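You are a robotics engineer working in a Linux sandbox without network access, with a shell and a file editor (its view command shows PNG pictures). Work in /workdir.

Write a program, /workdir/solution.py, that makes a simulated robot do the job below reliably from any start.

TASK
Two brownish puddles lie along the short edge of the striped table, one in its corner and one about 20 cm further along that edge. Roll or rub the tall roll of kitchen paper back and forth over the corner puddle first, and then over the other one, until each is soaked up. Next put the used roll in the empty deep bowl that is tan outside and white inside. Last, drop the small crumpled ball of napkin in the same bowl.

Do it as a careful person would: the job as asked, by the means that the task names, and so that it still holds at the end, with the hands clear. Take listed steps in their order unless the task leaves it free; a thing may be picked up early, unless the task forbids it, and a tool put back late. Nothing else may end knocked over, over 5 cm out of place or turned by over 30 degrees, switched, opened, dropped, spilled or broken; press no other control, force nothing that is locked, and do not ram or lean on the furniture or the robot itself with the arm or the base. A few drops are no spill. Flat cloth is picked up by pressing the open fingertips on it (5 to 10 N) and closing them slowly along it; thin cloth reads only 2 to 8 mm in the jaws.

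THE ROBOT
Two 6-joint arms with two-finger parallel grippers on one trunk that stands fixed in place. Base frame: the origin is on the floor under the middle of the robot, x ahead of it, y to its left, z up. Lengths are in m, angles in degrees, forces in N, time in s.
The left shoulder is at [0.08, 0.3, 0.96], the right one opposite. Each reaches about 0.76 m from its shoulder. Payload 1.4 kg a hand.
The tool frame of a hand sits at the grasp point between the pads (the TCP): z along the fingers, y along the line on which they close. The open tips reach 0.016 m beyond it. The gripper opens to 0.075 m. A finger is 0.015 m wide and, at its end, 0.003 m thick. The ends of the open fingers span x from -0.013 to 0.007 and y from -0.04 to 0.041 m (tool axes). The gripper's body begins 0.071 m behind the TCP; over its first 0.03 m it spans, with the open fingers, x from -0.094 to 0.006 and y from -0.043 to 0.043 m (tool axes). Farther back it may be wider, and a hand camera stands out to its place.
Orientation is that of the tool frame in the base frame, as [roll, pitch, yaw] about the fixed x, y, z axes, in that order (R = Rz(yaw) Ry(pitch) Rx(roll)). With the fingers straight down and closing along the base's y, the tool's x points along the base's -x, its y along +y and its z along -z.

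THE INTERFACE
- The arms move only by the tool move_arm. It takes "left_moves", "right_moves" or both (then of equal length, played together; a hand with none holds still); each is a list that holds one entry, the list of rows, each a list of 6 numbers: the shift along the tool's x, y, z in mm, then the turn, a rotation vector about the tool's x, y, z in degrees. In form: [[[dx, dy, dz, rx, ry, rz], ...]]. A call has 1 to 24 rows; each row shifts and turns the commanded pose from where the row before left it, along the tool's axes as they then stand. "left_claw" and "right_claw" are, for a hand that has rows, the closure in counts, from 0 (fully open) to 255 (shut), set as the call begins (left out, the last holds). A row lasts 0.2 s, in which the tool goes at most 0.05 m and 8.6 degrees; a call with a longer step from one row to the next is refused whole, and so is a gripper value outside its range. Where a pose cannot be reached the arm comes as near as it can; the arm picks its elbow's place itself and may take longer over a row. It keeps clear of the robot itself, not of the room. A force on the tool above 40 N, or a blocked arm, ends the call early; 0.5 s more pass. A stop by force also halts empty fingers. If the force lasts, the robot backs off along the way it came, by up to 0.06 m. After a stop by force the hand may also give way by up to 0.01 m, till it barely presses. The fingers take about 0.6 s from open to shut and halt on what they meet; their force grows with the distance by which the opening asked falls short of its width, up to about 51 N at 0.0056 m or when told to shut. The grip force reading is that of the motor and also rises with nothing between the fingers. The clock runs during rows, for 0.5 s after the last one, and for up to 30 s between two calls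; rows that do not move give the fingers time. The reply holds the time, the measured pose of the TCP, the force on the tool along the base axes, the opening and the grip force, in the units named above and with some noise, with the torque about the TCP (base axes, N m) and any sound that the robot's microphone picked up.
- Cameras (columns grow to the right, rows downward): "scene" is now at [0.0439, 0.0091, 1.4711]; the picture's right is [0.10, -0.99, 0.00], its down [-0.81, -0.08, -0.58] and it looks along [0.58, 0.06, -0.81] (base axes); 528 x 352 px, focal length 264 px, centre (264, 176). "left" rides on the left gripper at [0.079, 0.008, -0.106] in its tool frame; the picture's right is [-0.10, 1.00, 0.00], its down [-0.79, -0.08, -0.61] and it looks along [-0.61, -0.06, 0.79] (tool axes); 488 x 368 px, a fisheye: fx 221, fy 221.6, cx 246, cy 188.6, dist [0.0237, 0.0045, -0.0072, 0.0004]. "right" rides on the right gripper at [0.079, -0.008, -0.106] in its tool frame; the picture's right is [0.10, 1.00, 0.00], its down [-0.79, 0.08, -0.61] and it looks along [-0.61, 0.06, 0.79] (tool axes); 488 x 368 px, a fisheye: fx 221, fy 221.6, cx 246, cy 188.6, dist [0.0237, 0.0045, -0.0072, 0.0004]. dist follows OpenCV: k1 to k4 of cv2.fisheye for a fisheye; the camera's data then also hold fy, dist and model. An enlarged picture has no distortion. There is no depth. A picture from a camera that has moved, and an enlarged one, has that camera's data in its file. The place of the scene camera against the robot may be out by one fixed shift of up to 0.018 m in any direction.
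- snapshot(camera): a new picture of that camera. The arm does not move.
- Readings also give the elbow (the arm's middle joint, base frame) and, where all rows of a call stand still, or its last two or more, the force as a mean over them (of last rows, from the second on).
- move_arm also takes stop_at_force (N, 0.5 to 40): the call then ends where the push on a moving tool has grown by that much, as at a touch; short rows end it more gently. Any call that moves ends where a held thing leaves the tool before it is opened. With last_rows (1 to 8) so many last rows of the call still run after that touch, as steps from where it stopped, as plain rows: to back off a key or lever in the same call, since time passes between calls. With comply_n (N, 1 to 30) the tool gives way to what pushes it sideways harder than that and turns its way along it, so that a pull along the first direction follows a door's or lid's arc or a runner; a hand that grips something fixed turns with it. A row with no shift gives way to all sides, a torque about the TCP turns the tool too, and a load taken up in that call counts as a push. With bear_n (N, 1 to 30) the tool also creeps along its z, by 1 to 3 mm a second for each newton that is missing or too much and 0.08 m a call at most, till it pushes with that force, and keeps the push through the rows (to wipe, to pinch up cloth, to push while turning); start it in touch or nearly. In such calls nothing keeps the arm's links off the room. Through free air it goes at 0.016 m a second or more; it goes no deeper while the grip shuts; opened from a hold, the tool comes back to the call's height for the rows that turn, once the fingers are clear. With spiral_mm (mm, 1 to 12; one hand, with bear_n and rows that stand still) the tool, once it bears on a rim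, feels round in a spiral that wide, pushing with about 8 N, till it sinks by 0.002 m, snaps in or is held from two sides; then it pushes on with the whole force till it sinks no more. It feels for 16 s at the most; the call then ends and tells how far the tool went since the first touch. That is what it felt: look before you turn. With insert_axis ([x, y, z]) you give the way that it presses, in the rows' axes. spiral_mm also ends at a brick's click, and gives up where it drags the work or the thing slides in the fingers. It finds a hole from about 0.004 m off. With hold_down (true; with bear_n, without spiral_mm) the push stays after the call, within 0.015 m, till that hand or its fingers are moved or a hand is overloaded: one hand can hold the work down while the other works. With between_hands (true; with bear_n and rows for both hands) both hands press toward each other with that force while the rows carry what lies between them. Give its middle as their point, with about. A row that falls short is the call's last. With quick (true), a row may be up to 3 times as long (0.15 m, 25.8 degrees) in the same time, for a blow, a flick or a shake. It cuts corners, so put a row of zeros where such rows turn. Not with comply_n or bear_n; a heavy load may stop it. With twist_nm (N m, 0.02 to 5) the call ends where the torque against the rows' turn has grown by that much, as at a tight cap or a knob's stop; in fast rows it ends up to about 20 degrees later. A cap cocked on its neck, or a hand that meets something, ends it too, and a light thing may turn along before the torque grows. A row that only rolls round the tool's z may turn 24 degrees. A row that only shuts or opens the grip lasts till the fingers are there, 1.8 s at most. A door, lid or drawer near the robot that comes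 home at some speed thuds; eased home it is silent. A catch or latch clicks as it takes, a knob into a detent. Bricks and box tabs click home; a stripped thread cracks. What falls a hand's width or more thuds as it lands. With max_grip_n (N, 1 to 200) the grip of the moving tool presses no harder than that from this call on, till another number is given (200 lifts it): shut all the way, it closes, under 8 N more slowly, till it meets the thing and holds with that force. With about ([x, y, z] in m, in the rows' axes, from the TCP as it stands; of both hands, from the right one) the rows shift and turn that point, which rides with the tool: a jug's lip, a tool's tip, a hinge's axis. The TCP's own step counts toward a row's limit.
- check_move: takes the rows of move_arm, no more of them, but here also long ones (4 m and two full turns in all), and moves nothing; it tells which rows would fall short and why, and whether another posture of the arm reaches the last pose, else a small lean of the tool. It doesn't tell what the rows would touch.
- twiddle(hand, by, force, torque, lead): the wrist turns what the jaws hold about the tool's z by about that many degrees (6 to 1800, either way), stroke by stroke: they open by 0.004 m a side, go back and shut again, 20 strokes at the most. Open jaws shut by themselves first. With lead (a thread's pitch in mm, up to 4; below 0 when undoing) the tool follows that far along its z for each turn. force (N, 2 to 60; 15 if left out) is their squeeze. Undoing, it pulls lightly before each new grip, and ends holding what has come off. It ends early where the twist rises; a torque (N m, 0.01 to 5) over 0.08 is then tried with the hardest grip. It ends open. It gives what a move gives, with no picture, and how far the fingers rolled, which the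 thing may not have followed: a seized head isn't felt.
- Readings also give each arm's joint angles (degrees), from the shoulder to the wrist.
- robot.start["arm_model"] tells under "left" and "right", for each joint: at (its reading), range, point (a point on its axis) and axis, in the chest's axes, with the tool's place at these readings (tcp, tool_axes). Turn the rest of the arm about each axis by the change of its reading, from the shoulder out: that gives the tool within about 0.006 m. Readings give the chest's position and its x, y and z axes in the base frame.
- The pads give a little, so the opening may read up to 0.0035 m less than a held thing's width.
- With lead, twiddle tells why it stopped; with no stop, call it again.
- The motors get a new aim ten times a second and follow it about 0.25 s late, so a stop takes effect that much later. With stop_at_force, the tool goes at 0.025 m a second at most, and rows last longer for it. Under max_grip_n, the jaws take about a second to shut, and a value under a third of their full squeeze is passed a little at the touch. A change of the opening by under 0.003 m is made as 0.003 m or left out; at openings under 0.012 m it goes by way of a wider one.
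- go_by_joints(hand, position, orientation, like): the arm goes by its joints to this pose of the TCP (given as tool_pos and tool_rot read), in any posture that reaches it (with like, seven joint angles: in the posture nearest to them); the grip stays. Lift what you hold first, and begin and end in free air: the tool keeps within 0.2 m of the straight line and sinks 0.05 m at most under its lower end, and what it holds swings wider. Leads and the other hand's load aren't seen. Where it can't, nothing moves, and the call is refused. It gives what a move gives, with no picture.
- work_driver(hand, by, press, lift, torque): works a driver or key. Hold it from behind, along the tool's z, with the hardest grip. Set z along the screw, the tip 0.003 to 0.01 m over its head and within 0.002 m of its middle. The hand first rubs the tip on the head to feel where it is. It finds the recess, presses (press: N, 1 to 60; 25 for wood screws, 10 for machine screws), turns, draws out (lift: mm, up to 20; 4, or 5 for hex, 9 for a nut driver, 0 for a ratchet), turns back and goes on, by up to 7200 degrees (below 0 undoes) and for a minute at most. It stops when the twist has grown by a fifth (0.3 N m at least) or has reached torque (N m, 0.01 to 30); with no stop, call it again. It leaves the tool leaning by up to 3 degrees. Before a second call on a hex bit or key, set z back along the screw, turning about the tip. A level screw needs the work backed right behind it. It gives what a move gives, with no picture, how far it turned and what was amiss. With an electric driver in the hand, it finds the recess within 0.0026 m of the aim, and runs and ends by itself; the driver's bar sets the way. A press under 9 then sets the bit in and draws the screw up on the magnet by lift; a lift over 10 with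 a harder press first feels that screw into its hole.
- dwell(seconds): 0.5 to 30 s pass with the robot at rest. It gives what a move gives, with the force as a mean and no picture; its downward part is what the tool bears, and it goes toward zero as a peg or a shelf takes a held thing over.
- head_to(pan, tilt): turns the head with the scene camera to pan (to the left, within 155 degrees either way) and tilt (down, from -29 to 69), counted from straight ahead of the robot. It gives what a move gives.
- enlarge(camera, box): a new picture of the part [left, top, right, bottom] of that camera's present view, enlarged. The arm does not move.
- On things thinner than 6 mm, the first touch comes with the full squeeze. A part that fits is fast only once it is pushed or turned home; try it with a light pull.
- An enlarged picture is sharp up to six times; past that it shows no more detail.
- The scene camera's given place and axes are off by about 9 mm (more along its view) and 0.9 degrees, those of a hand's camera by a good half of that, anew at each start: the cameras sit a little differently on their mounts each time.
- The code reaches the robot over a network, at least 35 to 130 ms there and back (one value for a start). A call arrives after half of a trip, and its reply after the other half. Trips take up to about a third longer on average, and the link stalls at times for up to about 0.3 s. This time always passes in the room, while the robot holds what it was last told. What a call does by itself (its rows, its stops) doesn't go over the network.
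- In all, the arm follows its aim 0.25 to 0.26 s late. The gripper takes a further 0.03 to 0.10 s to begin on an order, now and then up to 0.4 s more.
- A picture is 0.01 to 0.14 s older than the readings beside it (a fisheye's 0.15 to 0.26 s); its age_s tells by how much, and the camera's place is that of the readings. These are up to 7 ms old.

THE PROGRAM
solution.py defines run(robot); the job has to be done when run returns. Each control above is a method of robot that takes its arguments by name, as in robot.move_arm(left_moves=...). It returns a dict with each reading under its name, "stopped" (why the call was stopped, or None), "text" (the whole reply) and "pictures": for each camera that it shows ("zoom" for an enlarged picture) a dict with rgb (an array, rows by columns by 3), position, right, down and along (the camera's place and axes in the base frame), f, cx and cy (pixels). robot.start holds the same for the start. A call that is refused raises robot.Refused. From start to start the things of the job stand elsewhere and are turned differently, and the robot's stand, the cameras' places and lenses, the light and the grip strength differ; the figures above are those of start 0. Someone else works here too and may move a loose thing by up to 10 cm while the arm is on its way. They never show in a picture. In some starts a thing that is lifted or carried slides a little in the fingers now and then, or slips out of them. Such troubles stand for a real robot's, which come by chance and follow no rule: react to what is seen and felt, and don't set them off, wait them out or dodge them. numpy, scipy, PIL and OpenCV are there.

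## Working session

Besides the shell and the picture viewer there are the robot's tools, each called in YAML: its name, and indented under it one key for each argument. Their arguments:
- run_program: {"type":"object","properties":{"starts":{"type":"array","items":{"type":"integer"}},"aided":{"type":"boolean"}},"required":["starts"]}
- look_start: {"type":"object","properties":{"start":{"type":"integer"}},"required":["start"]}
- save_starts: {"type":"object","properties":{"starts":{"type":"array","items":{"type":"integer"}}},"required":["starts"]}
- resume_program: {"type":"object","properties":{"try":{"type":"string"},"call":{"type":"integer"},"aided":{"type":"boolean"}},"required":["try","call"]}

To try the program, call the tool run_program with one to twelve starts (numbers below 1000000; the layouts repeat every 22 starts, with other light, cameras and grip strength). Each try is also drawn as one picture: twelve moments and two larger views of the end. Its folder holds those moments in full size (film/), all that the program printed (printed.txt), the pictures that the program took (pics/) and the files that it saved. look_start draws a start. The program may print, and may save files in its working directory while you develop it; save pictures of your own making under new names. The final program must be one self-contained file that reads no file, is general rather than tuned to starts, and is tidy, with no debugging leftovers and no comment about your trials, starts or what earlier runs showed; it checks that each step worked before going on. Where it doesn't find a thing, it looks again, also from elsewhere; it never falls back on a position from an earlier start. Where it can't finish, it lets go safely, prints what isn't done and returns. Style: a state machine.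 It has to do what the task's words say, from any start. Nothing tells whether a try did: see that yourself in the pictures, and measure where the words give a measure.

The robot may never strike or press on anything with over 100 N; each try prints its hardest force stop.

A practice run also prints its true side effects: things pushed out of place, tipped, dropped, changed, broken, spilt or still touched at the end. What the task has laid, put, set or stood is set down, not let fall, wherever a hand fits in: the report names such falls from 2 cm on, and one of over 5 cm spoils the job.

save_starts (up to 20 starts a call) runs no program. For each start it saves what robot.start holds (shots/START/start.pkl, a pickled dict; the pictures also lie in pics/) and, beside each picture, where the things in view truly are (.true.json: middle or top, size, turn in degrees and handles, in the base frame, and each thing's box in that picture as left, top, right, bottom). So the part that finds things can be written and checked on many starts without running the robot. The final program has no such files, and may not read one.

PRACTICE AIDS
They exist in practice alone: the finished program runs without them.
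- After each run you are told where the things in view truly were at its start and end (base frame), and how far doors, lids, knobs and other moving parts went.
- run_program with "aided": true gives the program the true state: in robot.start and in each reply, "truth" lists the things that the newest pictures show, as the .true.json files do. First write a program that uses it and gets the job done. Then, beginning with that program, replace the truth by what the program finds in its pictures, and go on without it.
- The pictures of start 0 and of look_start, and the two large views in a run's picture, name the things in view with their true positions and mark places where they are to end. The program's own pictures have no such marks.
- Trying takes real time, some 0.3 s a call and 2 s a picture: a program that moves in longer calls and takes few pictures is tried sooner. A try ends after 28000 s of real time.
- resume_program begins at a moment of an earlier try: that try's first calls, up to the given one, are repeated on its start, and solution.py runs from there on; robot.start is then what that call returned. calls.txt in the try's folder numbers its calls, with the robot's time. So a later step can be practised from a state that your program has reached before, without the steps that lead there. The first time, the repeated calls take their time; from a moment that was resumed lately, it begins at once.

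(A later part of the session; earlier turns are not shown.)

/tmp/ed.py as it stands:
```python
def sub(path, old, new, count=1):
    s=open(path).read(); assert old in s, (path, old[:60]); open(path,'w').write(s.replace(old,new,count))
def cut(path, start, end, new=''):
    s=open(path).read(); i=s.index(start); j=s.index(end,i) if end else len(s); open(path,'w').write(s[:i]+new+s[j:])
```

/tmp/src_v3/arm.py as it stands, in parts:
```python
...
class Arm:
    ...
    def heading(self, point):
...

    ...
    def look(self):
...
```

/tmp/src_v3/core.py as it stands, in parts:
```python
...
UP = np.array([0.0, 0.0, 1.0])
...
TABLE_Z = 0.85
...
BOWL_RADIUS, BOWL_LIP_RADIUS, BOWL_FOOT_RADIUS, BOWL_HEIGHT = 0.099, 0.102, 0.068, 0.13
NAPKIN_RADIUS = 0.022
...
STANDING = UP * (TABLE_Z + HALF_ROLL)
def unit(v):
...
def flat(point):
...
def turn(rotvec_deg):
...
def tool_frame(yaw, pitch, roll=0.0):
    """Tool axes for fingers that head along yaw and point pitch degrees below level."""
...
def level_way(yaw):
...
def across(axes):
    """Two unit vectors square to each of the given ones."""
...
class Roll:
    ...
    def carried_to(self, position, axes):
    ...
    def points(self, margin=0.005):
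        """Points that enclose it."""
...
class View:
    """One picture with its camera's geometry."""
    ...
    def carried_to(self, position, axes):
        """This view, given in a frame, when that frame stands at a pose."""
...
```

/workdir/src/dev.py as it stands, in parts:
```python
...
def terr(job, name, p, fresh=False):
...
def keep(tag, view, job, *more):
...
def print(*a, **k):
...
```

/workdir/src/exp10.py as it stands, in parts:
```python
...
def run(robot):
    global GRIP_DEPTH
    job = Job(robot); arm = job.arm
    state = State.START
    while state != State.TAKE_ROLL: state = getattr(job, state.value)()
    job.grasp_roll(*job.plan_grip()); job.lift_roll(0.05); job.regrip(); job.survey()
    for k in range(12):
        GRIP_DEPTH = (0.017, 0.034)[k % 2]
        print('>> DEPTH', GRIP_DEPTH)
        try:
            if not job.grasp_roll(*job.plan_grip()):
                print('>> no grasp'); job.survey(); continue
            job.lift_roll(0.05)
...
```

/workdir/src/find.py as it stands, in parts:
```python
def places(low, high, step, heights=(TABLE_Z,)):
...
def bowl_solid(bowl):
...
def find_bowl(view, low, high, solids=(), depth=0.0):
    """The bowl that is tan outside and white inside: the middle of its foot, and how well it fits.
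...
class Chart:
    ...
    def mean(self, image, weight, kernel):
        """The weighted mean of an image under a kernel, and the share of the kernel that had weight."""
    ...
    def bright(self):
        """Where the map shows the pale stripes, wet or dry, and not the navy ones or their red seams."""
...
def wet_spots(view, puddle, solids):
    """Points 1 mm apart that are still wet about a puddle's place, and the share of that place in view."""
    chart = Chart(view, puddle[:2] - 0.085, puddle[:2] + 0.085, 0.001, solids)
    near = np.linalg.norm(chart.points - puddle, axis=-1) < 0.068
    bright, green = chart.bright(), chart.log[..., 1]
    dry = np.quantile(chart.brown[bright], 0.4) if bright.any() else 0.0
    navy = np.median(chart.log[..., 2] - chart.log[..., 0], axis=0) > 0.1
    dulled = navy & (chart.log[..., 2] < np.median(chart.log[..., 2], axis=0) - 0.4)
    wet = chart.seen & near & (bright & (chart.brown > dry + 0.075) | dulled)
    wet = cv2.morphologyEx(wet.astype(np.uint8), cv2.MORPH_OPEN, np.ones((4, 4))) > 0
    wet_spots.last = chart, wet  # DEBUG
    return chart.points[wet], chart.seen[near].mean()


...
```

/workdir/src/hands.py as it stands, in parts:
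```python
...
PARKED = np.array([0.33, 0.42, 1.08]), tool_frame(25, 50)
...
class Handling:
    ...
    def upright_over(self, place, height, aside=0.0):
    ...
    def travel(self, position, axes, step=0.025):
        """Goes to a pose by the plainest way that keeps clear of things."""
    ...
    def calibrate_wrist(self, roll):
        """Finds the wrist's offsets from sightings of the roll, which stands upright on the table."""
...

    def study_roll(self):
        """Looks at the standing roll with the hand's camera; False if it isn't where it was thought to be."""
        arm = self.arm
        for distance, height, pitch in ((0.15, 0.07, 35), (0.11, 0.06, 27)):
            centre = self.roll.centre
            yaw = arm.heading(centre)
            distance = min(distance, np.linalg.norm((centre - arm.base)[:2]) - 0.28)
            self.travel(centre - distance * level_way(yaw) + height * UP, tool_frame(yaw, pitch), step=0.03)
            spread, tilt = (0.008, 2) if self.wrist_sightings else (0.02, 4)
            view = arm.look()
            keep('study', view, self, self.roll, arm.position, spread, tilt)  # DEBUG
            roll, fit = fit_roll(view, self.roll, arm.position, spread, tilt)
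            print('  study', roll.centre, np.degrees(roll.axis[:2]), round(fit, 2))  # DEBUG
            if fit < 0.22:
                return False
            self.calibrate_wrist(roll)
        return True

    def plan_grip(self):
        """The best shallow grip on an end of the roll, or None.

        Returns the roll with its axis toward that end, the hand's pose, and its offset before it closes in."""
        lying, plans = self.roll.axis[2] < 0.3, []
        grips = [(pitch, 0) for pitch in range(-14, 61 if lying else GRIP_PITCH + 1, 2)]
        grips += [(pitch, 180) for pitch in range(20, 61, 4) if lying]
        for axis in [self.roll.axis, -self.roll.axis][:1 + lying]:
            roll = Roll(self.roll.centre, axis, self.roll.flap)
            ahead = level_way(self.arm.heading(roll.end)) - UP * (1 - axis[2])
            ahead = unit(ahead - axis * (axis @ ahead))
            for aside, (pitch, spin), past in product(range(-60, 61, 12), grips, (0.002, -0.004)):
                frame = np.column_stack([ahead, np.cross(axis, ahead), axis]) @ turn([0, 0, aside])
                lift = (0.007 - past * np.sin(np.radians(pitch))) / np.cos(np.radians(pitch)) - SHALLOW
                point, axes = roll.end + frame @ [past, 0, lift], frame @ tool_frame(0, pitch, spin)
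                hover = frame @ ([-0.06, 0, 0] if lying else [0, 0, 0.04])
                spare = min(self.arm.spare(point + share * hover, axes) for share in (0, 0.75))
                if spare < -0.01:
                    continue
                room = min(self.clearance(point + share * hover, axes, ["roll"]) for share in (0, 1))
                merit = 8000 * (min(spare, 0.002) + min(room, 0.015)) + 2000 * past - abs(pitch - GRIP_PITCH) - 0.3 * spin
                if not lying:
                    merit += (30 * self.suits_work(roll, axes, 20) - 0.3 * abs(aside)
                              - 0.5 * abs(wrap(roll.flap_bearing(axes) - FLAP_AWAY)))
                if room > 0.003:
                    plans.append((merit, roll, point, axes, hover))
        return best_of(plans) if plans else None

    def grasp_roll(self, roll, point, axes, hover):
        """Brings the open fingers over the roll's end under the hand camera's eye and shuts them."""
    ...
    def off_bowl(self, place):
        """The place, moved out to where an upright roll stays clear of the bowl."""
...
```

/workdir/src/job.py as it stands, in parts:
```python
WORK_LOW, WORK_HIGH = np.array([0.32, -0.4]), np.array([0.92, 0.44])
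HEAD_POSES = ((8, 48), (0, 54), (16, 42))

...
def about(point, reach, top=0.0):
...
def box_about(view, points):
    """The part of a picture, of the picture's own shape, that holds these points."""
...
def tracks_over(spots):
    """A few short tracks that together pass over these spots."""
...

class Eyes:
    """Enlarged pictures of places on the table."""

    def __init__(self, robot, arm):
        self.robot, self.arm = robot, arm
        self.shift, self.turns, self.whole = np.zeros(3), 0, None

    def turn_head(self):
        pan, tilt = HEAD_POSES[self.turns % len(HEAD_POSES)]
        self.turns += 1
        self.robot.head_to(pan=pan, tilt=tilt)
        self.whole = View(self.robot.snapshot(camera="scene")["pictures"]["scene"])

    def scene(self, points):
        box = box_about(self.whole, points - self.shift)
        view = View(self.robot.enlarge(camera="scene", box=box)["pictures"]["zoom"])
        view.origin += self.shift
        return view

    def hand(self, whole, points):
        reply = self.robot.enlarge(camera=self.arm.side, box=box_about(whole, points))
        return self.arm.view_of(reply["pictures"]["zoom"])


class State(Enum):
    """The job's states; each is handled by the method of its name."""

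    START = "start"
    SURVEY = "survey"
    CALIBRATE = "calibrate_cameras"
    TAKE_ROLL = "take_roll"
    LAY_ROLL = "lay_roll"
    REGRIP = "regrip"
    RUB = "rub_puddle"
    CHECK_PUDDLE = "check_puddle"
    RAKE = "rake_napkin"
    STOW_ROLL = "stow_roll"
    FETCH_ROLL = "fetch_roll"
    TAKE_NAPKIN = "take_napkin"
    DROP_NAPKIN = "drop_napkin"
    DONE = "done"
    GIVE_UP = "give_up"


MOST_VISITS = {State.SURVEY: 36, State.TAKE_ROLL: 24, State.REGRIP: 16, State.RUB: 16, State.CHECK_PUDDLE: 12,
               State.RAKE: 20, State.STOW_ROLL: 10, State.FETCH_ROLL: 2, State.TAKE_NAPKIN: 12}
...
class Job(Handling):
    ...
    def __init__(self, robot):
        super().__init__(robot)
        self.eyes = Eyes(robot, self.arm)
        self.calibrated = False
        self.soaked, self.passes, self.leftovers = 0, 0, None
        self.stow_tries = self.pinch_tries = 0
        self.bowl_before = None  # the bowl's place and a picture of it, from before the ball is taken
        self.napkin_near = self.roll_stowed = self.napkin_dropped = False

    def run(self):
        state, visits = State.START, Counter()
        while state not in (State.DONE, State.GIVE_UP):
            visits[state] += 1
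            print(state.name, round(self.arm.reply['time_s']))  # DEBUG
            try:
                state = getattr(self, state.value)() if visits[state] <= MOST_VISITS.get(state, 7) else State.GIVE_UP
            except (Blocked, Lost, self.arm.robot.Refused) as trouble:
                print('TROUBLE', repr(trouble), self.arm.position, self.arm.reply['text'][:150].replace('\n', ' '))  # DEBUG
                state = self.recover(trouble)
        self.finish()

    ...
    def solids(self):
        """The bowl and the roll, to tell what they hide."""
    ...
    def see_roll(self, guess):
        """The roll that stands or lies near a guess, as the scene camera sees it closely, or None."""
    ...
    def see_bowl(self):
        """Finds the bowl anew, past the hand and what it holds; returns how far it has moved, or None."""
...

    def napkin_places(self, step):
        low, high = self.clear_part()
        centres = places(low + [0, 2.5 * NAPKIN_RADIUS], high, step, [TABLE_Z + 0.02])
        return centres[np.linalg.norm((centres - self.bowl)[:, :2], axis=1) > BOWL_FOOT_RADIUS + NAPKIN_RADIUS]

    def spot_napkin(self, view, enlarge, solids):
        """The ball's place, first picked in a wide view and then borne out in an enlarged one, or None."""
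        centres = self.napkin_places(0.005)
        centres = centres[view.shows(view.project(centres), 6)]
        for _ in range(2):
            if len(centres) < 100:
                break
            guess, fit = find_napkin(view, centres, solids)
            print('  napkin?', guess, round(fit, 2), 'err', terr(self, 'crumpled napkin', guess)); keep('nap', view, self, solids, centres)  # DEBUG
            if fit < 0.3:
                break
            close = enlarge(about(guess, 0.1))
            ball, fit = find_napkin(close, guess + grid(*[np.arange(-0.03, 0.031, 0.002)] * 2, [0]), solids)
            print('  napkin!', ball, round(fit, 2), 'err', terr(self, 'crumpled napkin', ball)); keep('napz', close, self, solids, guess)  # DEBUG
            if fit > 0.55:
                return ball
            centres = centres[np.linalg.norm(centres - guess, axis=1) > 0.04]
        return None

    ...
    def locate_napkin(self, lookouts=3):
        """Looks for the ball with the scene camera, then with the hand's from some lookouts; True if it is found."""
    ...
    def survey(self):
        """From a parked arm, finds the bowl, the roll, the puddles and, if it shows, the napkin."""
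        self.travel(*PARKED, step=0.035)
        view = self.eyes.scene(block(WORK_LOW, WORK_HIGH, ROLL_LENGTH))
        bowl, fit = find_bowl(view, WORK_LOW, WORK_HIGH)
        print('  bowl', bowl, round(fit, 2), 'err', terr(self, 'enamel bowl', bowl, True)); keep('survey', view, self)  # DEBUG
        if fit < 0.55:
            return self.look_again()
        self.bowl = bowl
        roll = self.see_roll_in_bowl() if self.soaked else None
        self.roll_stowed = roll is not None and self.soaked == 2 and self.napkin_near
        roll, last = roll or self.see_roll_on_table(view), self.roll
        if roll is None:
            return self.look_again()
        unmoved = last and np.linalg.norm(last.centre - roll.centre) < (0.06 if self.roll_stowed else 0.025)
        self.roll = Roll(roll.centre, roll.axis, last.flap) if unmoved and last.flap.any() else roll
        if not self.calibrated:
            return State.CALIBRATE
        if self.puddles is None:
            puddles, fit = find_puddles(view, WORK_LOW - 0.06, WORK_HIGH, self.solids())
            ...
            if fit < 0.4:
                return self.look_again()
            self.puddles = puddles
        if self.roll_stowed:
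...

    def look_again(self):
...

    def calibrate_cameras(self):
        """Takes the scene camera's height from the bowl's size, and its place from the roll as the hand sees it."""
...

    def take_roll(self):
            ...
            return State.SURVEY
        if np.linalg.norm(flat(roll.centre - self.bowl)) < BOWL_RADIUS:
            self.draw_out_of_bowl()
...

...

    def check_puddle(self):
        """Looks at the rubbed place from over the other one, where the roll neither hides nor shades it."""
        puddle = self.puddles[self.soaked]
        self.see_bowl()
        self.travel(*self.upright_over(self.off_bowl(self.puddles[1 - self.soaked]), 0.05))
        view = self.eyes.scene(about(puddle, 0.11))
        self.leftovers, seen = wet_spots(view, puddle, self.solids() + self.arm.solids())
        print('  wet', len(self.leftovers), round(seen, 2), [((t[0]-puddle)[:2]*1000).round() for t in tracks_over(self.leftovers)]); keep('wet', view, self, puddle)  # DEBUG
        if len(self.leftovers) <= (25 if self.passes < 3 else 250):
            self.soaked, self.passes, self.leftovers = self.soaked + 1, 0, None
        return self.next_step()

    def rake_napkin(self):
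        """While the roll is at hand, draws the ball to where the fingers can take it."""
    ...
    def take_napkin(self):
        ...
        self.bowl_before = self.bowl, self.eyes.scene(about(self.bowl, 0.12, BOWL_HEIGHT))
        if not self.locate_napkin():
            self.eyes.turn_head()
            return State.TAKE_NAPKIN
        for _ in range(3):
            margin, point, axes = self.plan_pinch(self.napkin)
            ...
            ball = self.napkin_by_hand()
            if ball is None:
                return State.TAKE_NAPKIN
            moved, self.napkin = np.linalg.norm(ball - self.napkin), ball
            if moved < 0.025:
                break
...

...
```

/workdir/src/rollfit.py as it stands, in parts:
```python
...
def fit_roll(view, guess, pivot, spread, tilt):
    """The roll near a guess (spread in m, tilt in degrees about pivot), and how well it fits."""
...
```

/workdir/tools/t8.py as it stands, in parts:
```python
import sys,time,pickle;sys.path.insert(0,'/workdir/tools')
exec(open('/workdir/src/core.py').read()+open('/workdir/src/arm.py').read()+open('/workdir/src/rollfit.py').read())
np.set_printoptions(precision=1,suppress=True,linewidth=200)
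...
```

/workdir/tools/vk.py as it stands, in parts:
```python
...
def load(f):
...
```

View /workdir/view/m.png

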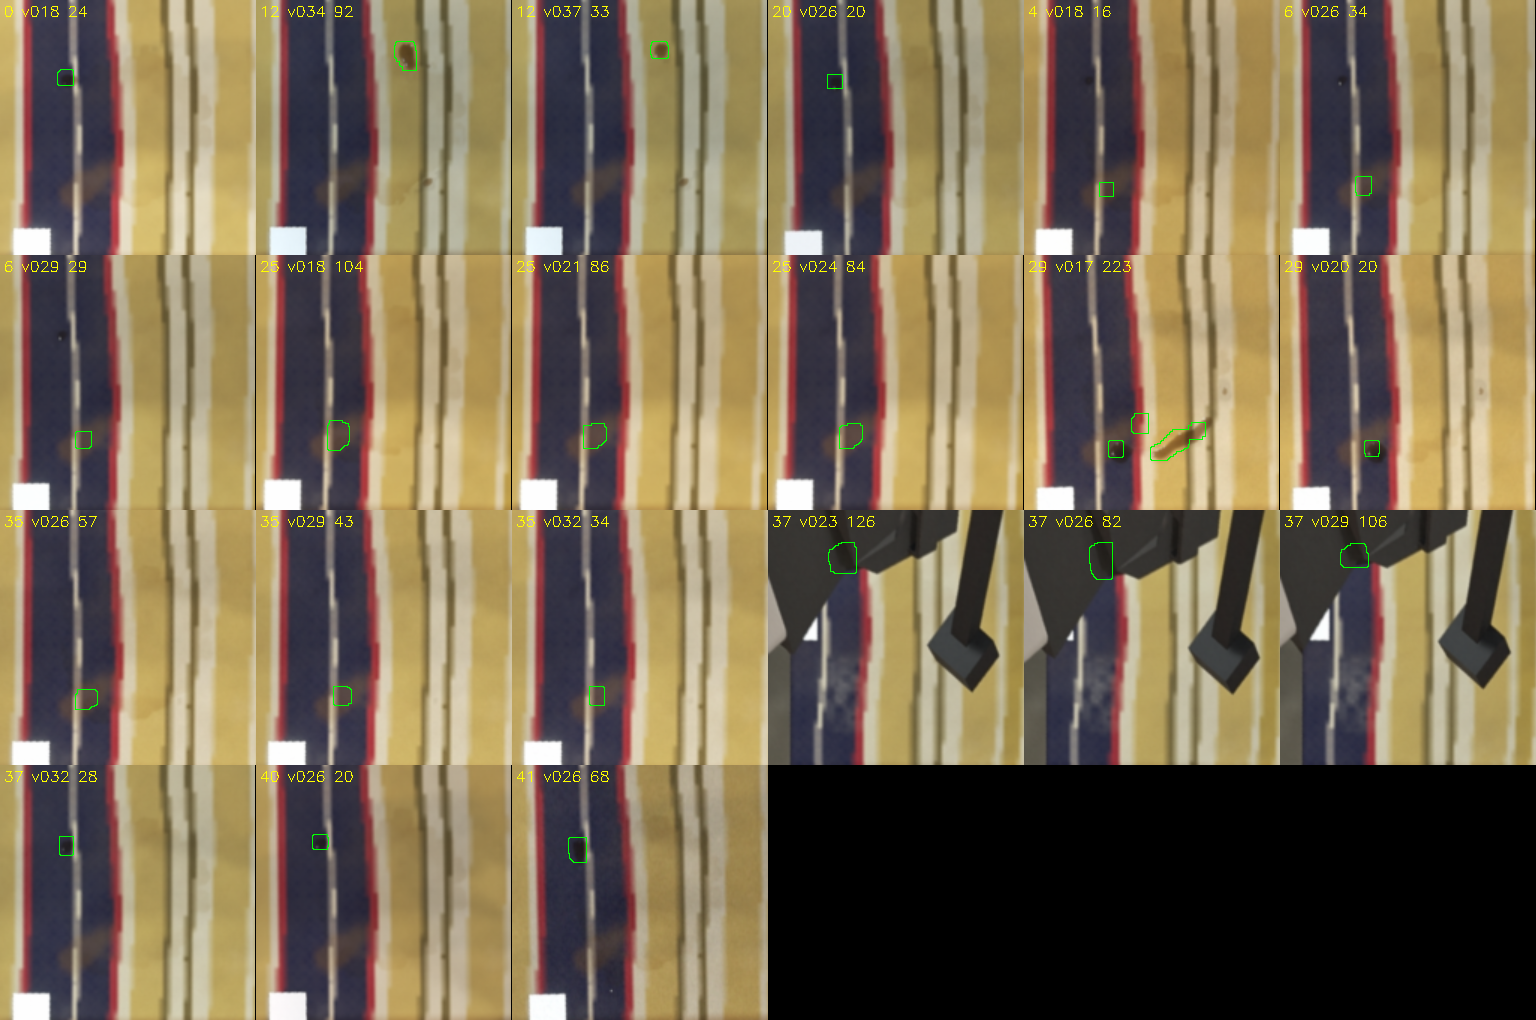

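```bash
cd /workdir && cat runs/02[45]_*/log.txt | grep '^  wet' | awk '{printf "%s ", $3}'; echo; cat > /tmp/e3.py <<'EOF'
import sys; sys.path.insert(0,'/tmp')
from ed import *
R='/workdir/src/rollfit.py'; H='/workdir/src/hands.py'; J='/workdir/src/job.py'; F='/workdir/src/find.py'; D='/workdir/src/dev.py'; C='/workdir/src/core.py'
cut(F,'    bright, green = chart.bright(), chart.log[..., 1]\n','    wet = cv2.morphologyEx','''    bright, seen = chart.bright(), cv2.erode(chart.seen.astype(np.uint8), np.ones((15, 15))) > 0
    dry = np.quantile(chart.brown[bright], 0.4) if bright.any() else 0.0
    stripes = np.median(chart.log, axis=0)
    red, _, blue = np.moveaxis(chart.log - stripes, 2, 0)
    dulled = (stripes[:, 2] - stripes[:, 0] > 0.1) & (blue < -0.4) & (red < 0.1)
    wet = seen & near & (bright & (chart.brown > dry + 0.075) | dulled)
''')
sub(F,'return chart.points[wet], chart.seen[near].mean()','return chart.points[wet], seen[near].mean()')

# study with a consistency check
cut(H,'    def study_roll(self):','    def plan_grip','''    def study_roll(self, aside, slack):
        """Looks twice at the standing roll with the hand's camera; True if the second look bears out the first."""
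        arm, self.wrist_sightings = self.arm, []
        for distance, height, pitch, spread, tilt in ((0.15, 0.07, 35, 0.02, 4), (0.11, 0.06, 27, 0.008, 2)):
            centre = self.roll.centre
            yaw = arm.heading(centre) + aside
            distance = min(distance, np.linalg.norm((centre - arm.base)[:2]) - 0.28)
            self.travel(centre - distance * level_way(yaw) + height * UP, tool_frame(yaw, pitch), step=0.03)
            view = arm.look()
            keep('study', view, self, self.roll, arm.position, spread, tilt)  # DEBUG
            roll, fit = fit_roll(view, self.roll, arm.position, spread, tilt)
            print('  study', roll.centre, np.degrees(roll.axis[:2]), round(fit, 2), 'err', terr(self, 'kitchen roll', roll.centre))  # DEBUG
            if fit < 0.22:
                return False
            self.calibrate_wrist(roll)
        return np.degrees(np.arccos(roll.axis[2])) < 2.6 * slack and abs(roll.centre[2] - STANDING[2]) < 0.004 * slack

    def study_bowl(self):
        """The bowl's place as the hand's camera sees it from above, or None."""
        yaw = self.arm.heading(self.bowl)
        self.travel(self.bowl - 0.18 * level_way(yaw) + 0.29 * UP, tool_frame(yaw, 55), step=0.03)
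        view = self.arm.look()
        bowl, fit = find_bowl(view, self.bowl[:2] - 0.07, self.bowl[:2] + 0.07, [self.roll.points()], depth=0.015)
        print('  study bowl', bowl, round(fit, 2), 'err', terr(self, 'enamel bowl', bowl)); keep('hbowl', view, self)  # DEBUG
        return bowl if fit > 0.55 else None

''')
cut(J,'class Eyes:','    def hand(self','''class Eyes:
    """Enlarged pictures of places on the table."""

    def __init__(self, robot, arm):
        self.robot, self.arm = robot, arm
        self.turns, self.whole = 0, None
        self.correction = np.zeros(3), np.eye(3)

    def turn_head(self):
        pan, tilt = HEAD_POSES[self.turns % len(HEAD_POSES)]
        self.turns += 1
        self.robot.head_to(pan=pan, tilt=tilt)
        self.whole = View(self.robot.snapshot(camera="scene")["pictures"]["scene"])

    def scene(self, points):
        box = box_about(self.whole.carried_to(*self.correction), points)
        return View(self.robot.enlarge(camera="scene", box=box)["pictures"]["zoom"]).carried_to(*self.correction)

    def align(self, seen, true, depth_errors):
        """Puts the scene camera's place and axes right, from where it showed some points and where they are."""
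        origin = self.whole.carried_to(*self.correction).origin
        sight = unit(seen - origin)
        frames = np.stack([*across(sight), sight], -1)
        errors = np.array([[0.003, 0.003, error] for error in depth_errors])

        def misses(x):
            off = origin + x[:3] + (seen - origin) @ turn(x[3:]).T - true
            return np.r_[(np.einsum("ni,nij->nj", off, frames) / errors).ravel(), x[:3] / 0.012, x[3:] / 0.8]

        x = least_squares(misses, np.zeros(6)).x
        print('  shift', x[:3] * 1000, x[3:], misses(x)[:6].round(1), 'cal', round(self.arm.bend, 1), round(self.arm.twist, 1))  # DEBUG
        position, axes = self.correction
        self.correction = origin + x[:3] + turn(x[3:]) @ (position - origin), turn(x[3:]) @ axes

''')
cut(J,'    def calibrate_cameras(self):','        if np.linalg.norm(flat(roll.centre - self.bowl)) < BOWL_RADIUS','''    def landmarks(self, roll):
        """The middles of the standing roll and of the bowl's rim as the scene camera sees them, or None."""
        view, roll = self.eyes.scene(about(self.bowl, 0.16, BOWL_HEIGHT)), self.see_roll(roll)
        bowl, fit = find_bowl(view, self.bowl[:2] - 0.04, self.bowl[:2] + 0.04, depth=0.015)
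        return np.array([roll.centre, bowl + BOWL_HEIGHT * UP]) if roll and fit > 0.55 else None

    def calibrate_cameras(self):
        """Finds the offsets of the wrist and the scene camera, from the roll and the bowl as both cameras see them."""
        tries, roll = self.visits[State.CALIBRATE] - 1, self.roll
        before = self.landmarks(roll)
        if before is None or not self.study_roll(aside=-22 * (tries % 3), slack=1 + tries // 3):
            return State.SURVEY
        bowl = self.study_bowl()
        self.travel(*PARKED, step=0.035)
        after = self.landmarks(roll)
        if bowl is not None and after is not None and np.abs(after - before).max() < 0.012:
            rim = flat(bowl) + (TABLE_Z + BOWL_HEIGHT) * UP
            self.eyes.align((before + after) / 2, np.array([self.roll.centre, rim]), [0.03, 0.005])
            self.calibrated, self.puddles = True, None
        return State.SURVEY

    def take_roll(self):
        roll, plan = self.roll, self.plan_grip()
        if plan is None or not self.grasp_roll(*plan):
            self.calibrated = self.visits[State.RUB] > 0 or self.visits[State.TAKE_ROLL] % 3 > 0
            return State.SURVEY if plan else self.look_again()
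''')
sub(J,'''        if not self.calibrated:
            return State.CALIBRATE''','''        if not self.calibrated and roll.axis[2] == 1:
            return State.CALIBRATE''')
sub(J,'''        self.calibrated = False
''','''        self.visits, self.calibrated = Counter(), False
''')
sub(J,'''        state, visits = State.START, Counter()
''','''        state = State.START
''')
sub(J,'''            visits[state] += 1
''','''            self.visits[state] += 1
            if self.visits[state] > MOST_VISITS.get(state, 7):
                break
''')
sub(J,'''getattr(self, state.value)() if visits[state] <= MOST_VISITS.get(state, 7) else State.GIVE_UP''','getattr(self, state.value)()')
sub(J,'while state not in (State.DONE, State.GIVE_UP):','while state is not State.DONE:')
sub(J,'''    GIVE_UP = "give_up"
''','')
cut(J,'    def napkin_places(self, step):','    def spot_napkin','''    def napkin_places(self, step):
        """Where the ball may lie: on the clear part of the table, but not where a close look has missed it."""
        corner = self.puddles[0][:2]
        centres = places(corner + BALL_LOW, corner + BALL_HIGH, step, [TABLE_Z + 0.02])
        for place, reach in [(self.bowl, BOWL_FOOT_RADIUS + NAPKIN_RADIUS)] + [(miss, 0.03) for miss in self.misses]:
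            centres = centres[np.linalg.norm((centres - place)[:, :2], axis=1) > reach]
        return centres

''')
sub(J,'HEAD_POSES = (','''BALL_LOW, BALL_HIGH = np.array([-0.075, -0.375]), np.array([0.35, 0.04])  # counted from the corner puddle
HEAD_POSES = (''')
sub(J,'''        self.stow_tries = self.pinch_tries = 0
        self.bowl_before''','''        self.stow_tries = self.pinch_tries = 0
        self.misses = []  # places where the ball seemed to lie and did not
        self.bowl_before''')
sub(J,'''        if not self.locate_napkin():
            self.eyes.turn_head()
''','''        if not self.locate_napkin():
            self.misses = []
            self.eyes.turn_head()
''')
sub(J,'''            if ball is None:
                return State.TAKE_NAPKIN
''','''            if ball is None:
                self.misses.append(self.napkin)
                return State.TAKE_NAPKIN
''')
cut(J,'    def check_puddle(self):','            self.soaked, self.passes, self.leftovers = self.soaked + 1','''    def check_puddle(self):
        """Looks at the rubbed place, with the roll held where neither it nor the arm hides that."""
        puddle = self.puddles[self.soaked]
        self.see_bowl()
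        for place in (self.puddles[1 - self.soaked], self.puddles[0] + [0.15, 0.02, 0]):
            self.travel(*self.upright_over(self.off_bowl(place), 0.06))
            view = self.eyes.scene(about(puddle, 0.11))
            self.leftovers, seen = wet_spots(view, puddle, self.solids() + self.arm.solids())
            print('  wet', len(self.leftovers), round(seen, 2), [((t[0]-puddle)[:2]*1000).round() for t in tracks_over(self.leftovers)]); keep('wet', view, self, puddle)  # DEBUG
            if seen > 0.9:
                break
        if len(self.leftovers) <= (0, 25, 250)[min(self.passes - 1, 2)]:
''')
EOF
python3 /tmp/e3.py && tools/b.sh; cd tools; python3 - <<'EOF'
from vk import *
for d in sorted(glob.glob('/workdir/runs/02[45]*')):
    counts=[int(l.split()[1]) for l in open(d+'/log.txt') if l.startswith('  wet')]
    o=[]
    for f,n in zip(sorted(glob.glob(d+'/*_wet.pkl')),counts):
        v,T,m,st=load(f); o.append((n,len(wet_spots(v,m[0],[bowl_solid(st['bowl'])])[0])))
    print(d[-7:],o,end='; ')
EOF
python3 t14.py
```

```text
0.84 1.0 0.84 1.0 0.98 1.0 0.88 1.0 0.84 1.0 1.0 1.0 0.99 1.0 0.98 1.0 0.86 1.0 0.93 1.0 0.9 1.0 1.0 1.0 0.62 1.0 0.93 1.0 0.96 1.0 1.0 1.0 0.83 1.0 0.93 1.0 1.0 0.97 1.0 0.89 1.0 0.57 1.0 1.0 1.0 0.89 1.0 0.77 0.77 0.79 1.0 1.0 0.9 1.0 0.95 1.0 0.98 1.0 1.0 
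_start0 [(0, 0), (24, 24)]; _start1 [(0, 0), (0, 0)]; start10 [(0, 0), (0, 0)]; start11 [(0, 0), (0, 0)]; start12 [(0, 0), (92, 92), (33, 33), (0, 0)]; start17 [(0, 0), (0, 0)]; start19 [(0, 0), (0, 0)]; start20 [(0, 0), (20, 20)]; _start4 [(0, 0), (16, 16)]; _start6 [(0, 0), (34, 34), (29, 29), (0, 0)]; _start8 [(0, 0), (0, 0)]; _start9 [(0, 0), (0, 0)]; start25 [(0, 0), (104, 104), (86, 86), (84, 84)]; start27 [(0, 153), (0, 0)]; start29 [(0, 0), (223, 199), (20, 45)]; start32 [(0, 0), (0, 0)]; start33 [(0, 0), (0, 0)]; start35 [(0, 0), (57, 57), (43, 43), (34, 34)]; start36 [(0, 0), (0, 0)]; start37 [(126, 167), (82, 227), (106, 106), (28, 28), (0, 0)]; start38 [(0, 0), (0, 0)]; start40 [(0, 0), (20, 20)]; start41 [(0, 0), (68, 68), (0, 0)]; start43 []; 28 32 [('  rake', array([  0.   ,   0.06 , -15.   ,   0.   ,   0.018,   0.027,   0.001,   0.014]))] 1.846099615097046
33 30 [('  rake', array([  0.   ,   0.06 , -15.   ,   0.   ,   0.024,   0.025,   0.001,   0.014]))] 1.7101800441741943
36 30 [('  rake', array([  0.   ,   0.06 , -15.   ,   0.   ,   0.029,   0.025,   0.001,   0.014]))] 1.491443157196045
layout 10
    [0.168 0.071] 0.182 -0.123 [ 30.      0.06  -15.      0.      0.021   0.011   0.      0.025]
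    [0.136 0.121] 0.182 -0.073 [ 15.      0.06  -15.      0.      0.045   0.011   0.      0.028]
    [0.089 0.16 ] 0.183 -0.017 [ 15.      0.06  -15.      0.      0.046   0.011   0.      0.019]
layout 11
    [0.17  0.069] 0.183 -0.174 [  0.      0.06  -15.      0.      0.024   0.025   0.001   0.014]
    [0.12  0.102] 0.157 -0.116 [ 15.      0.06  -15.      0.      0.022   0.011   0.      0.038]
    [0.08  0.147] 0.167 -0.06 [  0.      0.06  -15.      0.      0.042   0.011   0.      0.034]
    [0.029 0.179] 0.181 -0.002 [  0.      0.06  -15.      0.      0.041   0.011   0.      0.012]
layout 7
    [0.133 0.05 ] 0.142 -0.048 [ 30.      0.06  -45.      0.      0.019   0.011   0.002   0.03 ]
    [0.11  0.105] 0.152 -0.009 [ 15.      0.06  -45.      0.      0.034   0.011   0.      0.025]
layout 1
    [0.151 0.1  ] 0.181 -0.052 [ 15.      0.06  -15.      0.      0.041   0.011   0.      0.027]
    [0.107 0.141] 0.177 0.003 [ 30.      0.06  -45.      0.      0.045   0.011   0.      0.01 ]
layout 17
    [0.152 0.124] 0.196 -0.09 [15.     0.06   0.     0.     0.046  0.011  0.     0.029]
    [0.112 0.168] 0.202 -0.034 [0.    0.06  0.    0.    0.067 0.011 0.    0.024]
```

```bash
cd /workdir && cat > /tmp/e4.py <<'EOF'
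import sys; sys.path.insert(0,'/tmp')
from ed import *
F='/workdir/src/find.py'
cut(F,'    dulled = (stripes','    wet = cv2.morph','''    navy = stripes[:, 2] - stripes[:, 0] > 0.1
    wet = seen & near & np.where(navy, (blue < -0.4) & (red < 0.1), bright & (chart.brown > dry + 0.075))
''')
EOF
python3 /tmp/e4.py && tools/b.sh; cd tools; python3 - <<'EOF'
from vk import *
for d in sorted(glob.glob('/workdir/runs/02[45]*')):
    counts=[int(l.split()[1]) for l in open(d+'/log.txt') if l.startswith('  wet')]
    o=[]
    for f,n in zip(sorted(glob.glob(d+'/*_wet.pkl')),counts):
        v,T,m,st=load(f); k=len(wet_spots(v,m[0],[bowl_solid(st['bowl'])])[0])
        if n or k: o.append((n,k))
    if o: print(d[-7:],o,end='; ')
# full puddles, from the survey picture
for d in sorted(glob.glob('/workdir/runs/025*'))[:6]:
    w=sorted(glob.glob(d+'/*_wet.pkl')); v=load(sorted(glob.glob(d+'/*_survey.pkl'))[1])[0]
    print([len(wet_spots(v,load(f)[2][0],[])[0]) for f in (w[0],w[-1])],end=' ')
EOF
```

```text
_start0 [(24, 24)]; start12 [(92, 92), (33, 33)]; start20 [(20, 20)]; _start4 [(16, 0)]; _start6 [(34, 0), (29, 0)]; start25 [(104, 0), (86, 0), (84, 0)]; start27 [(0, 153)]; start29 [(223, 199), (20, 40)]; start35 [(57, 0), (43, 0), (34, 0)]; start37 [(126, 167), (82, 227), (106, 106), (28, 28)]; start40 [(20, 20)]; start41 [(68, 68)]; [4837, 4142] [4541, 3798] [4894, 3439] [4486, 3609] [4470, 3887] [4821, 3776] 
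```

run_program:
  starts: [29,43,51,65,54,55,56,46,48,52,61,64]
  aided: true

```text
start 29: the program ran to its end; ended at 291 s after 252 calls; force stops 0; side effects: none; picture: runs/026_start29/film.png
truly, at the start (base frame, m): kitchen roll middle [0.635, 0.199, 0.949], turned -46.0 degrees; enamel bowl middle [0.49, -0.18, 0.915], turned -90.0 degrees; crumpled napkin middle [0.623, -0.13, 0.87], turned -84.0 degrees; striped cloth middle [0.578, -0.44, 0.946], its own corners [[0.347, -0.287, 0.933], [0.383, -0.62, 0.925], [0.793, -0.589, 0.928], [0.764, -0.273, 0.908]], 92% lying open; dough crate middle [0.575, -0.445, 0.896], turned -86.0 degrees
truly, at the end (base frame, m): kitchen roll middle [0.462, -0.182, 0.953], turned -51.0 degrees; enamel bowl middle [0.49, -0.18, 0.915], turned -90.0 degrees; crumpled napkin middle [0.534, -0.173, 0.871], turned -163.0 degrees; striped cloth middle [0.578, -0.44, 0.946], its own corners [[0.347, -0.287, 0.933], [0.383, -0.62, 0.925], [0.793, -0.589, 0.928], [0.764, -0.273, 0.908]], 92% lying open; dough crate middle [0.575, -0.445, 0.896], turned -86.0 degrees
truly, parts that move: red storage box latch turns from 0 (shut) to 80 (open) degrees: -0 at the start, -0 to -0 on the way, -0 at the end; red storage box lid turns from 0 (shut) to 110 (open) degrees: -0 at the start, -0 to -0 on the way, -0 at the end

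start 43: the program ran to its end; ended at 420 s after 369 calls; force stops 0; side effects: none; picture: runs/026_start43/film.png
truly, at the start (base frame, m): kitchen roll middle [0.728, -0.027, 0.949], turned -171.0 degrees; enamel bowl middle [0.59, -0.18, 0.915], turned -90.0 degrees; crumpled napkin middle [0.637, -0.01, 0.87], turned 86.0 degrees; dough crate middle [0.675, -0.445, 0.896], turned -86.0 degrees; dough crate lid middle [0.675, -0.445, 0.945], turned -86.0 degrees; striped cloth middle [0.678, -0.44, 0.946], its own corners [[0.447, -0.287, 0.933], [0.483, -0.62, 0.925], [0.893, -0.589, 0.928], [0.864, -0.273, 0.908]], 92% lying open
truly, at the end (base frame, m): kitchen roll middle [0.585, -0.169, 0.953], turned 55.0 degrees; enamel bowl middle [0.59, -0.18, 0.915], turned -90.0 degrees; dough crate middle [0.675, -0.445, 0.896], turned -86.0 degrees; dough crate lid middle [0.675, -0.445, 0.945], turned -86.0 degrees; striped cloth middle [0.678, -0.44, 0.946], its own corners [[0.447, -0.287, 0.933], [0.483, -0.62, 0.925], [0.893, -0.589, 0.928], [0.864, -0.273, 0.908]], 92% lying open
truly, parts that move: red storage box latch turns from 0 (shut) to 80 (open) degrees: -0 at the start, -0 to -0 on the way, -0 at the end

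start 51: the program ran to its end; ended at 266 s after 226 calls; force stops 0; side effects: none; picture: runs/026_start51/film.png
truly, at the start (base frame, m): kitchen roll middle [0.635, 0.199, 0.949], turned -46.0 degrees; enamel bowl middle [0.49, -0.18, 0.915], turned -90.0 degrees; crumpled napkin middle [0.623, -0.13, 0.87], turned -84.0 degrees; striped cloth middle [0.578, -0.44, 0.946], its own corners [[0.347, -0.287, 0.933], [0.383, -0.62, 0.925], [0.793, -0.589, 0.928], [0.764, -0.273, 0.908]], 92% lying open; dough crate middle [0.575, -0.445, 0.896], turned -86.0 degrees
truly, at the end (base frame, m): kitchen roll middle [0.453, -0.161, 0.955], turned -54.0 degrees; enamel bowl middle [0.49, -0.18, 0.915], turned -90.0 degrees; crumpled napkin middle [0.527, -0.148, 0.874], turned -148.0 degrees; striped cloth middle [0.578, -0.44, 0.946], its own corners [[0.347, -0.287, 0.933], [0.383, -0.62, 0.925], [0.793, -0.589, 0.928], [0.764, -0.273, 0.908]], 92% lying open; dough crate middle [0.575, -0.445, 0.896], turned -86.0 degrees
truly, parts that move: red storage box latch turns from 0 (shut) to 80 (open) degrees: -0 at the start, -0 to -0 on the way, -0 at the end; red storage box lid turns from 0 (shut) to 110 (open) degrees: -0 at the start, -0 to -0 on the way, -0 at the end

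start 65: the program ran to its end; ended at 153 s after 151 calls; force stops 0; side effects: none; picture: runs/026_start65/film.png
truly, at the start (base frame, m): kitchen roll middle [0.728, -0.027, 0.949], turned -171.0 degrees; enamel bowl middle [0.59, -0.18, 0.915], turned -90.0 degrees; crumpled napkin middle [0.637, -0.01, 0.87], turned 86.0 degrees; dough crate middle [0.675, -0.445, 0.896], turned -86.0 degrees; dough crate lid middle [0.675, -0.445, 0.945], turned -86.0 degrees; striped cloth middle [0.678, -0.44, 0.946], its own corners [[0.447, -0.287, 0.933], [0.483, -0.62, 0.925], [0.893, -0.589, 0.928], [0.864, -0.273, 0.908]], 92% lying open
truly, at the end (base frame, m): kitchen roll middle [0.728, -0.027, 0.949], turned -171.0 degrees; enamel bowl middle [0.59, -0.18, 0.915], turned -90.0 degrees; crumpled napkin middle [0.637, -0.01, 0.87], turned 86.0 degrees; dough crate middle [0.675, -0.445, 0.896], turned -86.0 degrees; dough crate lid middle [0.675, -0.445, 0.945], turned -86.0 degrees; striped cloth middle [0.678, -0.44, 0.946], its own corners [[0.447, -0.287, 0.933], [0.483, -0.62, 0.925], [0.893, -0.589, 0.928], [0.864, -0.273, 0.908]], 92% lying open
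truly, parts that move: red storage box latch turns from 0 (shut) to 80 (open) degrees: -0 at the start, -0 to -0 on the way, -0 at the end

start 54: the program ran to its end; ended at 374 s after 312 calls; force stops 0; side effects: none; picture: runs/026_start54/film.png
truly, at the start (base frame, m): kitchen roll middle [0.793, 0.126, 0.949], turned -104.0 degrees; enamel bowl middle [0.59, -0.13, 0.915], turned -90.0 degrees; crumpled napkin middle [0.758, -0.059, 0.87], turned 177.0 degrees; dough crate middle [0.675, -0.395, 0.896], turned -86.0 degrees; dough crate lid middle [0.675, -0.395, 0.945], turned -86.0 degrees; striped cloth middle [0.678, -0.39, 0.946], its own corners [[0.447, -0.237, 0.933], [0.483, -0.57, 0.925], [0.893, -0.539, 0.928], [0.864, -0.223, 0.908]], 92% lying open
truly, at the end (base frame, m): kitchen roll middle [0.585, -0.121, 0.953], turned 26.0 degrees; enamel bowl middle [0.59, -0.13, 0.915], turned -90.0 degrees; dough crate middle [0.675, -0.395, 0.896], turned -86.0 degrees; dough crate lid middle [0.675, -0.395, 0.945], turned -86.0 degrees; striped cloth middle [0.678, -0.39, 0.946], its own corners [[0.447, -0.237, 0.933], [0.483, -0.57, 0.925], [0.893, -0.539, 0.928], [0.864, -0.223, 0.908]], 92% lying open
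truly, parts that move: red storage box latch turns from 0 (shut) to 80 (open) degrees: -0 at the start, -0 to -0 on the way, -0 at the end; red storage box lid turns from 0 (shut) to 110 (open) degrees: -0 at the start, -0 to -0 on the way, -0 at the end

start 55: the program ran to its end; ended at 355 s after 307 calls; force stops 0; side effects: none; picture: runs/026_start55/film.png
truly, at the start (base frame, m): kitchen roll middle [0.795, 0.103, 0.949], turned 114.0 degrees; enamel bowl middle [0.59, -0.23, 0.915], turned -90.0 degrees; crumpled napkin middle [0.76, -0.161, 0.87], turned -115.0 degrees; dough crate middle [0.675, -0.495, 0.896], turned -86.0 degrees; dough crate lid middle [0.675, -0.495, 0.945], turned -86.0 degrees; striped cloth middle [0.678, -0.49, 0.946], its own corners [[0.447, -0.337, 0.933], [0.483, -0.67, 0.925], [0.893, -0.639, 0.928], [0.864, -0.323, 0.908]], 92% lying open
truly, at the end (base frame, m): kitchen roll middle [0.563, -0.193, 0.956], turned 24.0 degrees; enamel bowl middle [0.59, -0.23, 0.915], turned -90.0 degrees; dough crate middle [0.675, -0.495, 0.896], turned -86.0 degrees; dough crate lid middle [0.675, -0.495, 0.945], turned -86.0 degrees; striped cloth middle [0.678, -0.49, 0.946], its own corners [[0.447, -0.337, 0.933], [0.483, -0.67, 0.925], [0.893, -0.639, 0.928], [0.864, -0.323, 0.908]], 92% lying open
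truly, parts that move: red storage box latch turns from 0 (shut) to 80 (open) degrees: -0 at the start, -0 to -0 on the way, -0 at the end; red storage box lid turns from 0 (shut) to 110 (open) degrees: -0 at the start, -0 to -0 on the way, -0 at the end

start 56: the program ran to its end; ended at 316 s after 277 calls; force stops 0; side effects: none; picture: runs/026_start56/film.png
truly, at the start (base frame, m): kitchen roll middle [0.727, 0.164, 0.949], turned -162.0 degrees; enamel bowl middle [0.59, -0.23, 0.915], turned -90.0 degrees; crumpled napkin middle [0.752, -0.033, 0.87], turned 48.0 degrees; dough crate middle [0.675, -0.495, 0.896], turned -86.0 degrees; dough crate lid middle [0.675, -0.495, 0.945], turned -86.0 degrees; striped cloth middle [0.678, -0.49, 0.946], its own corners [[0.447, -0.337, 0.933], [0.483, -0.67, 0.925], [0.893, -0.639, 0.928], [0.864, -0.323, 0.908]], 92% lying open
truly, at the end (base frame, m): kitchen roll middle [0.597, -0.22, 0.953], turned 26.0 degrees; enamel bowl middle [0.59, -0.23, 0.915], turned -90.0 degrees; dough crate middle [0.675, -0.495, 0.896], turned -86.0 degrees; dough crate lid middle [0.675, -0.495, 0.945], turned -86.0 degrees; striped cloth middle [0.678, -0.49, 0.946], its own corners [[0.447, -0.337, 0.933], [0.483, -0.67, 0.925], [0.893, -0.639, 0.928], [0.864, -0.323, 0.908]], 92% lying open
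truly, parts that move: red storage box latch turns from 0 (shut) to 80 (open) degrees: -0 at the start, -0 to -0 on the way, -0 at the end; red storage box lid turns from 0 (shut) to 110 (open) degrees: -0 at the start, -0 to -0 on the way, -0 at the end

start 46: the program ran to its end; ended at 200 s after 160 calls; force stops 0; side effects: none; picture: runs/026_start46/film.png
truly, at the start (base frame, m): kitchen roll middle [0.733, 0.137, 0.949], turned 65.0 degrees; enamel bowl middle [0.54, -0.18, 0.915], turned -90.0 degrees; crumpled napkin middle [0.639, 0.122, 0.87], turned -43.0 degrees; dough crate middle [0.625, -0.445, 0.896], turned -86.0 degrees; dough crate lid middle [0.625, -0.445, 0.945], turned -86.0 degrees; striped cloth middle [0.628, -0.44, 0.946], its own corners [[0.397, -0.287, 0.933], [0.433, -0.62, 0.925], [0.843, -0.589, 0.928], [0.814, -0.273, 0.908]], 92% lying open
truly, at the end (base frame, m): kitchen roll middle [0.531, -0.169, 0.953], turned 24.0 degrees; enamel bowl middle [0.54, -0.18, 0.915], turned -90.0 degrees; crumpled napkin middle [0.563, -0.218, 0.872], turned -24.0 degrees; dough crate middle [0.625, -0.445, 0.896], turned -86.0 degrees; dough crate lid middle [0.625, -0.445, 0.945], turned -86.0 degrees; striped cloth middle [0.628, -0.44, 0.946], its own corners [[0.397, -0.287, 0.933], [0.433, -0.62, 0.925], [0.843, -0.589, 0.928], [0.814, -0.273, 0.908]], 92% lying open
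truly, parts that move: red storage box latch turns from 0 (shut) to 80 (open) degrees: -0 at the start, -0 to -0 on the way, -0 at the end; red storage box lid turns from 0 (shut) to 110 (open) degrees: -0 at the start, -0 to -0 on the way, -0 at the end

start 48: the program ran to its end; ended at 528 s after 481 calls; force stops 0; side effects: none; picture: runs/026_start48/film.png
truly, at the start (base frame, m): kitchen roll middle [0.581, 0.142, 0.949], turned 99.0 degrees; enamel bowl middle [0.54, -0.13, 0.915], turned -90.0 degrees; crumpled napkin middle [0.626, 0.034, 0.87], turned 95.0 degrees; dough crate middle [0.625, -0.395, 0.896], turned -86.0 degrees; dough crate lid middle [0.625, -0.395, 0.945], turned -86.0 degrees; striped cloth middle [0.628, -0.39, 0.946], its own corners [[0.397, -0.237, 0.933], [0.433, -0.57, 0.925], [0.843, -0.539, 0.928], [0.814, -0.223, 0.907]], 92% lying open
truly, at the end (base frame, m): kitchen roll middle [0.531, -0.137, 0.953], turned 15.0 degrees; enamel bowl middle [0.54, -0.13, 0.915], turned -90.0 degrees; crumpled napkin middle [0.59, -0.143, 0.874], turned 133.0 degrees; dough crate middle [0.625, -0.395, 0.896], turned -86.0 degrees; dough crate lid middle [0.625, -0.395, 0.945], turned -86.0 degrees; striped cloth middle [0.628, -0.39, 0.946], its own corners [[0.397, -0.237, 0.933], [0.433, -0.57, 0.925], [0.843, -0.539, 0.928], [0.814, -0.223, 0.907]], 92% lying open
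truly, parts that move: red storage box latch turns from 0 (shut) to 80 (open) degrees: -0 at the start, -0 to -0 on the way, -0 at the end

start 52: the program ran to its end; ended at 182 s after 154 calls; force stops 0; side effects: none; picture: runs/026_start52/film.png
truly, at the start (base frame, m): kitchen roll middle [0.623, 0.163, 0.949], turned 138.0 degrees; enamel bowl middle [0.49, -0.13, 0.915], turned -90.0 degrees; crumpled napkin middle [0.592, 0.028, 0.87], turned 19.0 degrees; striped cloth middle [0.578, -0.39, 0.946], its own corners [[0.347, -0.237, 0.933], [0.383, -0.57, 0.925], [0.793, -0.539, 0.928], [0.764, -0.223, 0.908]], 92% lying open; dough crate middle [0.575, -0.395, 0.896], turned -86.0 degrees
truly, at the end (base frame, m): kitchen roll middle [0.479, -0.139, 0.953], turned 70.0 degrees; enamel bowl middle [0.49, -0.13, 0.915], turned -90.0 degrees; crumpled napkin middle [0.522, -0.093, 0.874], turned 16.0 degrees; striped cloth middle [0.578, -0.39, 0.946], its own corners [[0.347, -0.237, 0.933], [0.383, -0.57, 0.925], [0.793, -0.539, 0.928], [0.764, -0.223, 0.908]], 92% lying open; dough crate middle [0.575, -0.395, 0.896], turned -86.0 degrees
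truly, parts that move: red storage box latch turns from 0 (shut) to 80 (open) degrees: -0 at the start, -0 to -0 on the way, -0 at the end; red storage box lid turns from 0 (shut) to 110 (open) degrees: -0 at the start, -0 to -0 on the way, -0 at the end

start 61: the program ran to its end; ended at 276 s after 242 calls; force stops 0; side effects: none; picture: runs/026_start61/film.png
truly, at the start (base frame, m): kitchen roll middle [0.709, -0.011, 0.949], turned 28.0 degrees; enamel bowl middle [0.54, -0.23, 0.915], turned -90.0 degrees; crumpled napkin middle [0.692, -0.106, 0.87], turned -149.0 degrees; dough crate middle [0.625, -0.495, 0.896], turned -86.0 degrees; dough crate lid middle [0.625, -0.495, 0.945], turned -86.0 degrees; striped cloth middle [0.628, -0.49, 0.946], its own corners [[0.397, -0.337, 0.933], [0.433, -0.67, 0.925], [0.843, -0.639, 0.928], [0.814, -0.323, 0.908]], 92% lying open
truly, at the end (base frame, m): kitchen roll middle [0.529, -0.227, 0.953], turned 19.0 degrees; enamel bowl middle [0.54, -0.23, 0.915], turned -90.0 degrees; crumpled napkin middle [0.591, -0.207, 0.872], turned -92.0 degrees; dough crate middle [0.625, -0.495, 0.896], turned -86.0 degrees; dough crate lid middle [0.625, -0.495, 0.945], turned -86.0 degrees; striped cloth middle [0.628, -0.49, 0.946], its own corners [[0.397, -0.337, 0.933], [0.433, -0.67, 0.925], [0.843, -0.639, 0.928], [0.814, -0.323, 0.907]], 92% lying open
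truly, parts that move: red storage box latch turns from 0 (shut) to 80 (open) degrees: -0 at the start, -0 to -0 on the way, -0 at the end; red storage box lid turns from 0 (shut) to 110 (open) degrees: -0 at the start, -0 to -0 on the way, -0 at the end

start 64: the program ran to its end; ended at 229 s after 188 calls; force stops 0; side effects: none; picture: runs/026_start64/film.png
truly, at the start (base frame, m): kitchen roll middle [0.648, 0.204, 0.949], turned -54.0 degrees; enamel bowl middle [0.54, -0.13, 0.915], turned -90.0 degrees; crumpled napkin middle [0.667, 0.086, 0.87], turned -169.0 degrees; dough crate middle [0.625, -0.395, 0.896], turned -86.0 degrees; dough crate lid middle [0.625, -0.395, 0.945], turned -86.0 degrees; striped cloth middle [0.628, -0.39, 0.946], its own corners [[0.397, -0.237, 0.933], [0.433, -0.57, 0.925], [0.843, -0.539, 0.928], [0.814, -0.223, 0.908]], 92% lying open
truly, at the end (base frame, m): kitchen roll middle [0.528, -0.128, 0.953], turned 23.0 degrees; enamel bowl middle [0.54, -0.13, 0.915], turned -90.0 degrees; crumpled napkin middle [0.591, -0.116, 0.874], turned 138.0 degrees; dough crate middle [0.625, -0.395, 0.896], turned -86.0 degrees; dough crate lid middle [0.625, -0.395, 0.945], turned -86.0 degrees; striped cloth middle [0.628, -0.39, 0.946], its own corners [[0.397, -0.237, 0.933], [0.433, -0.57, 0.925], [0.843, -0.539, 0.928], [0.814, -0.223, 0.908]], 92% lying open
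truly, parts that move: red storage box latch turns from 0 (shut) to 80 (open) degrees: -0 at the start, -0 to -0 on the way, -0 at the end
```

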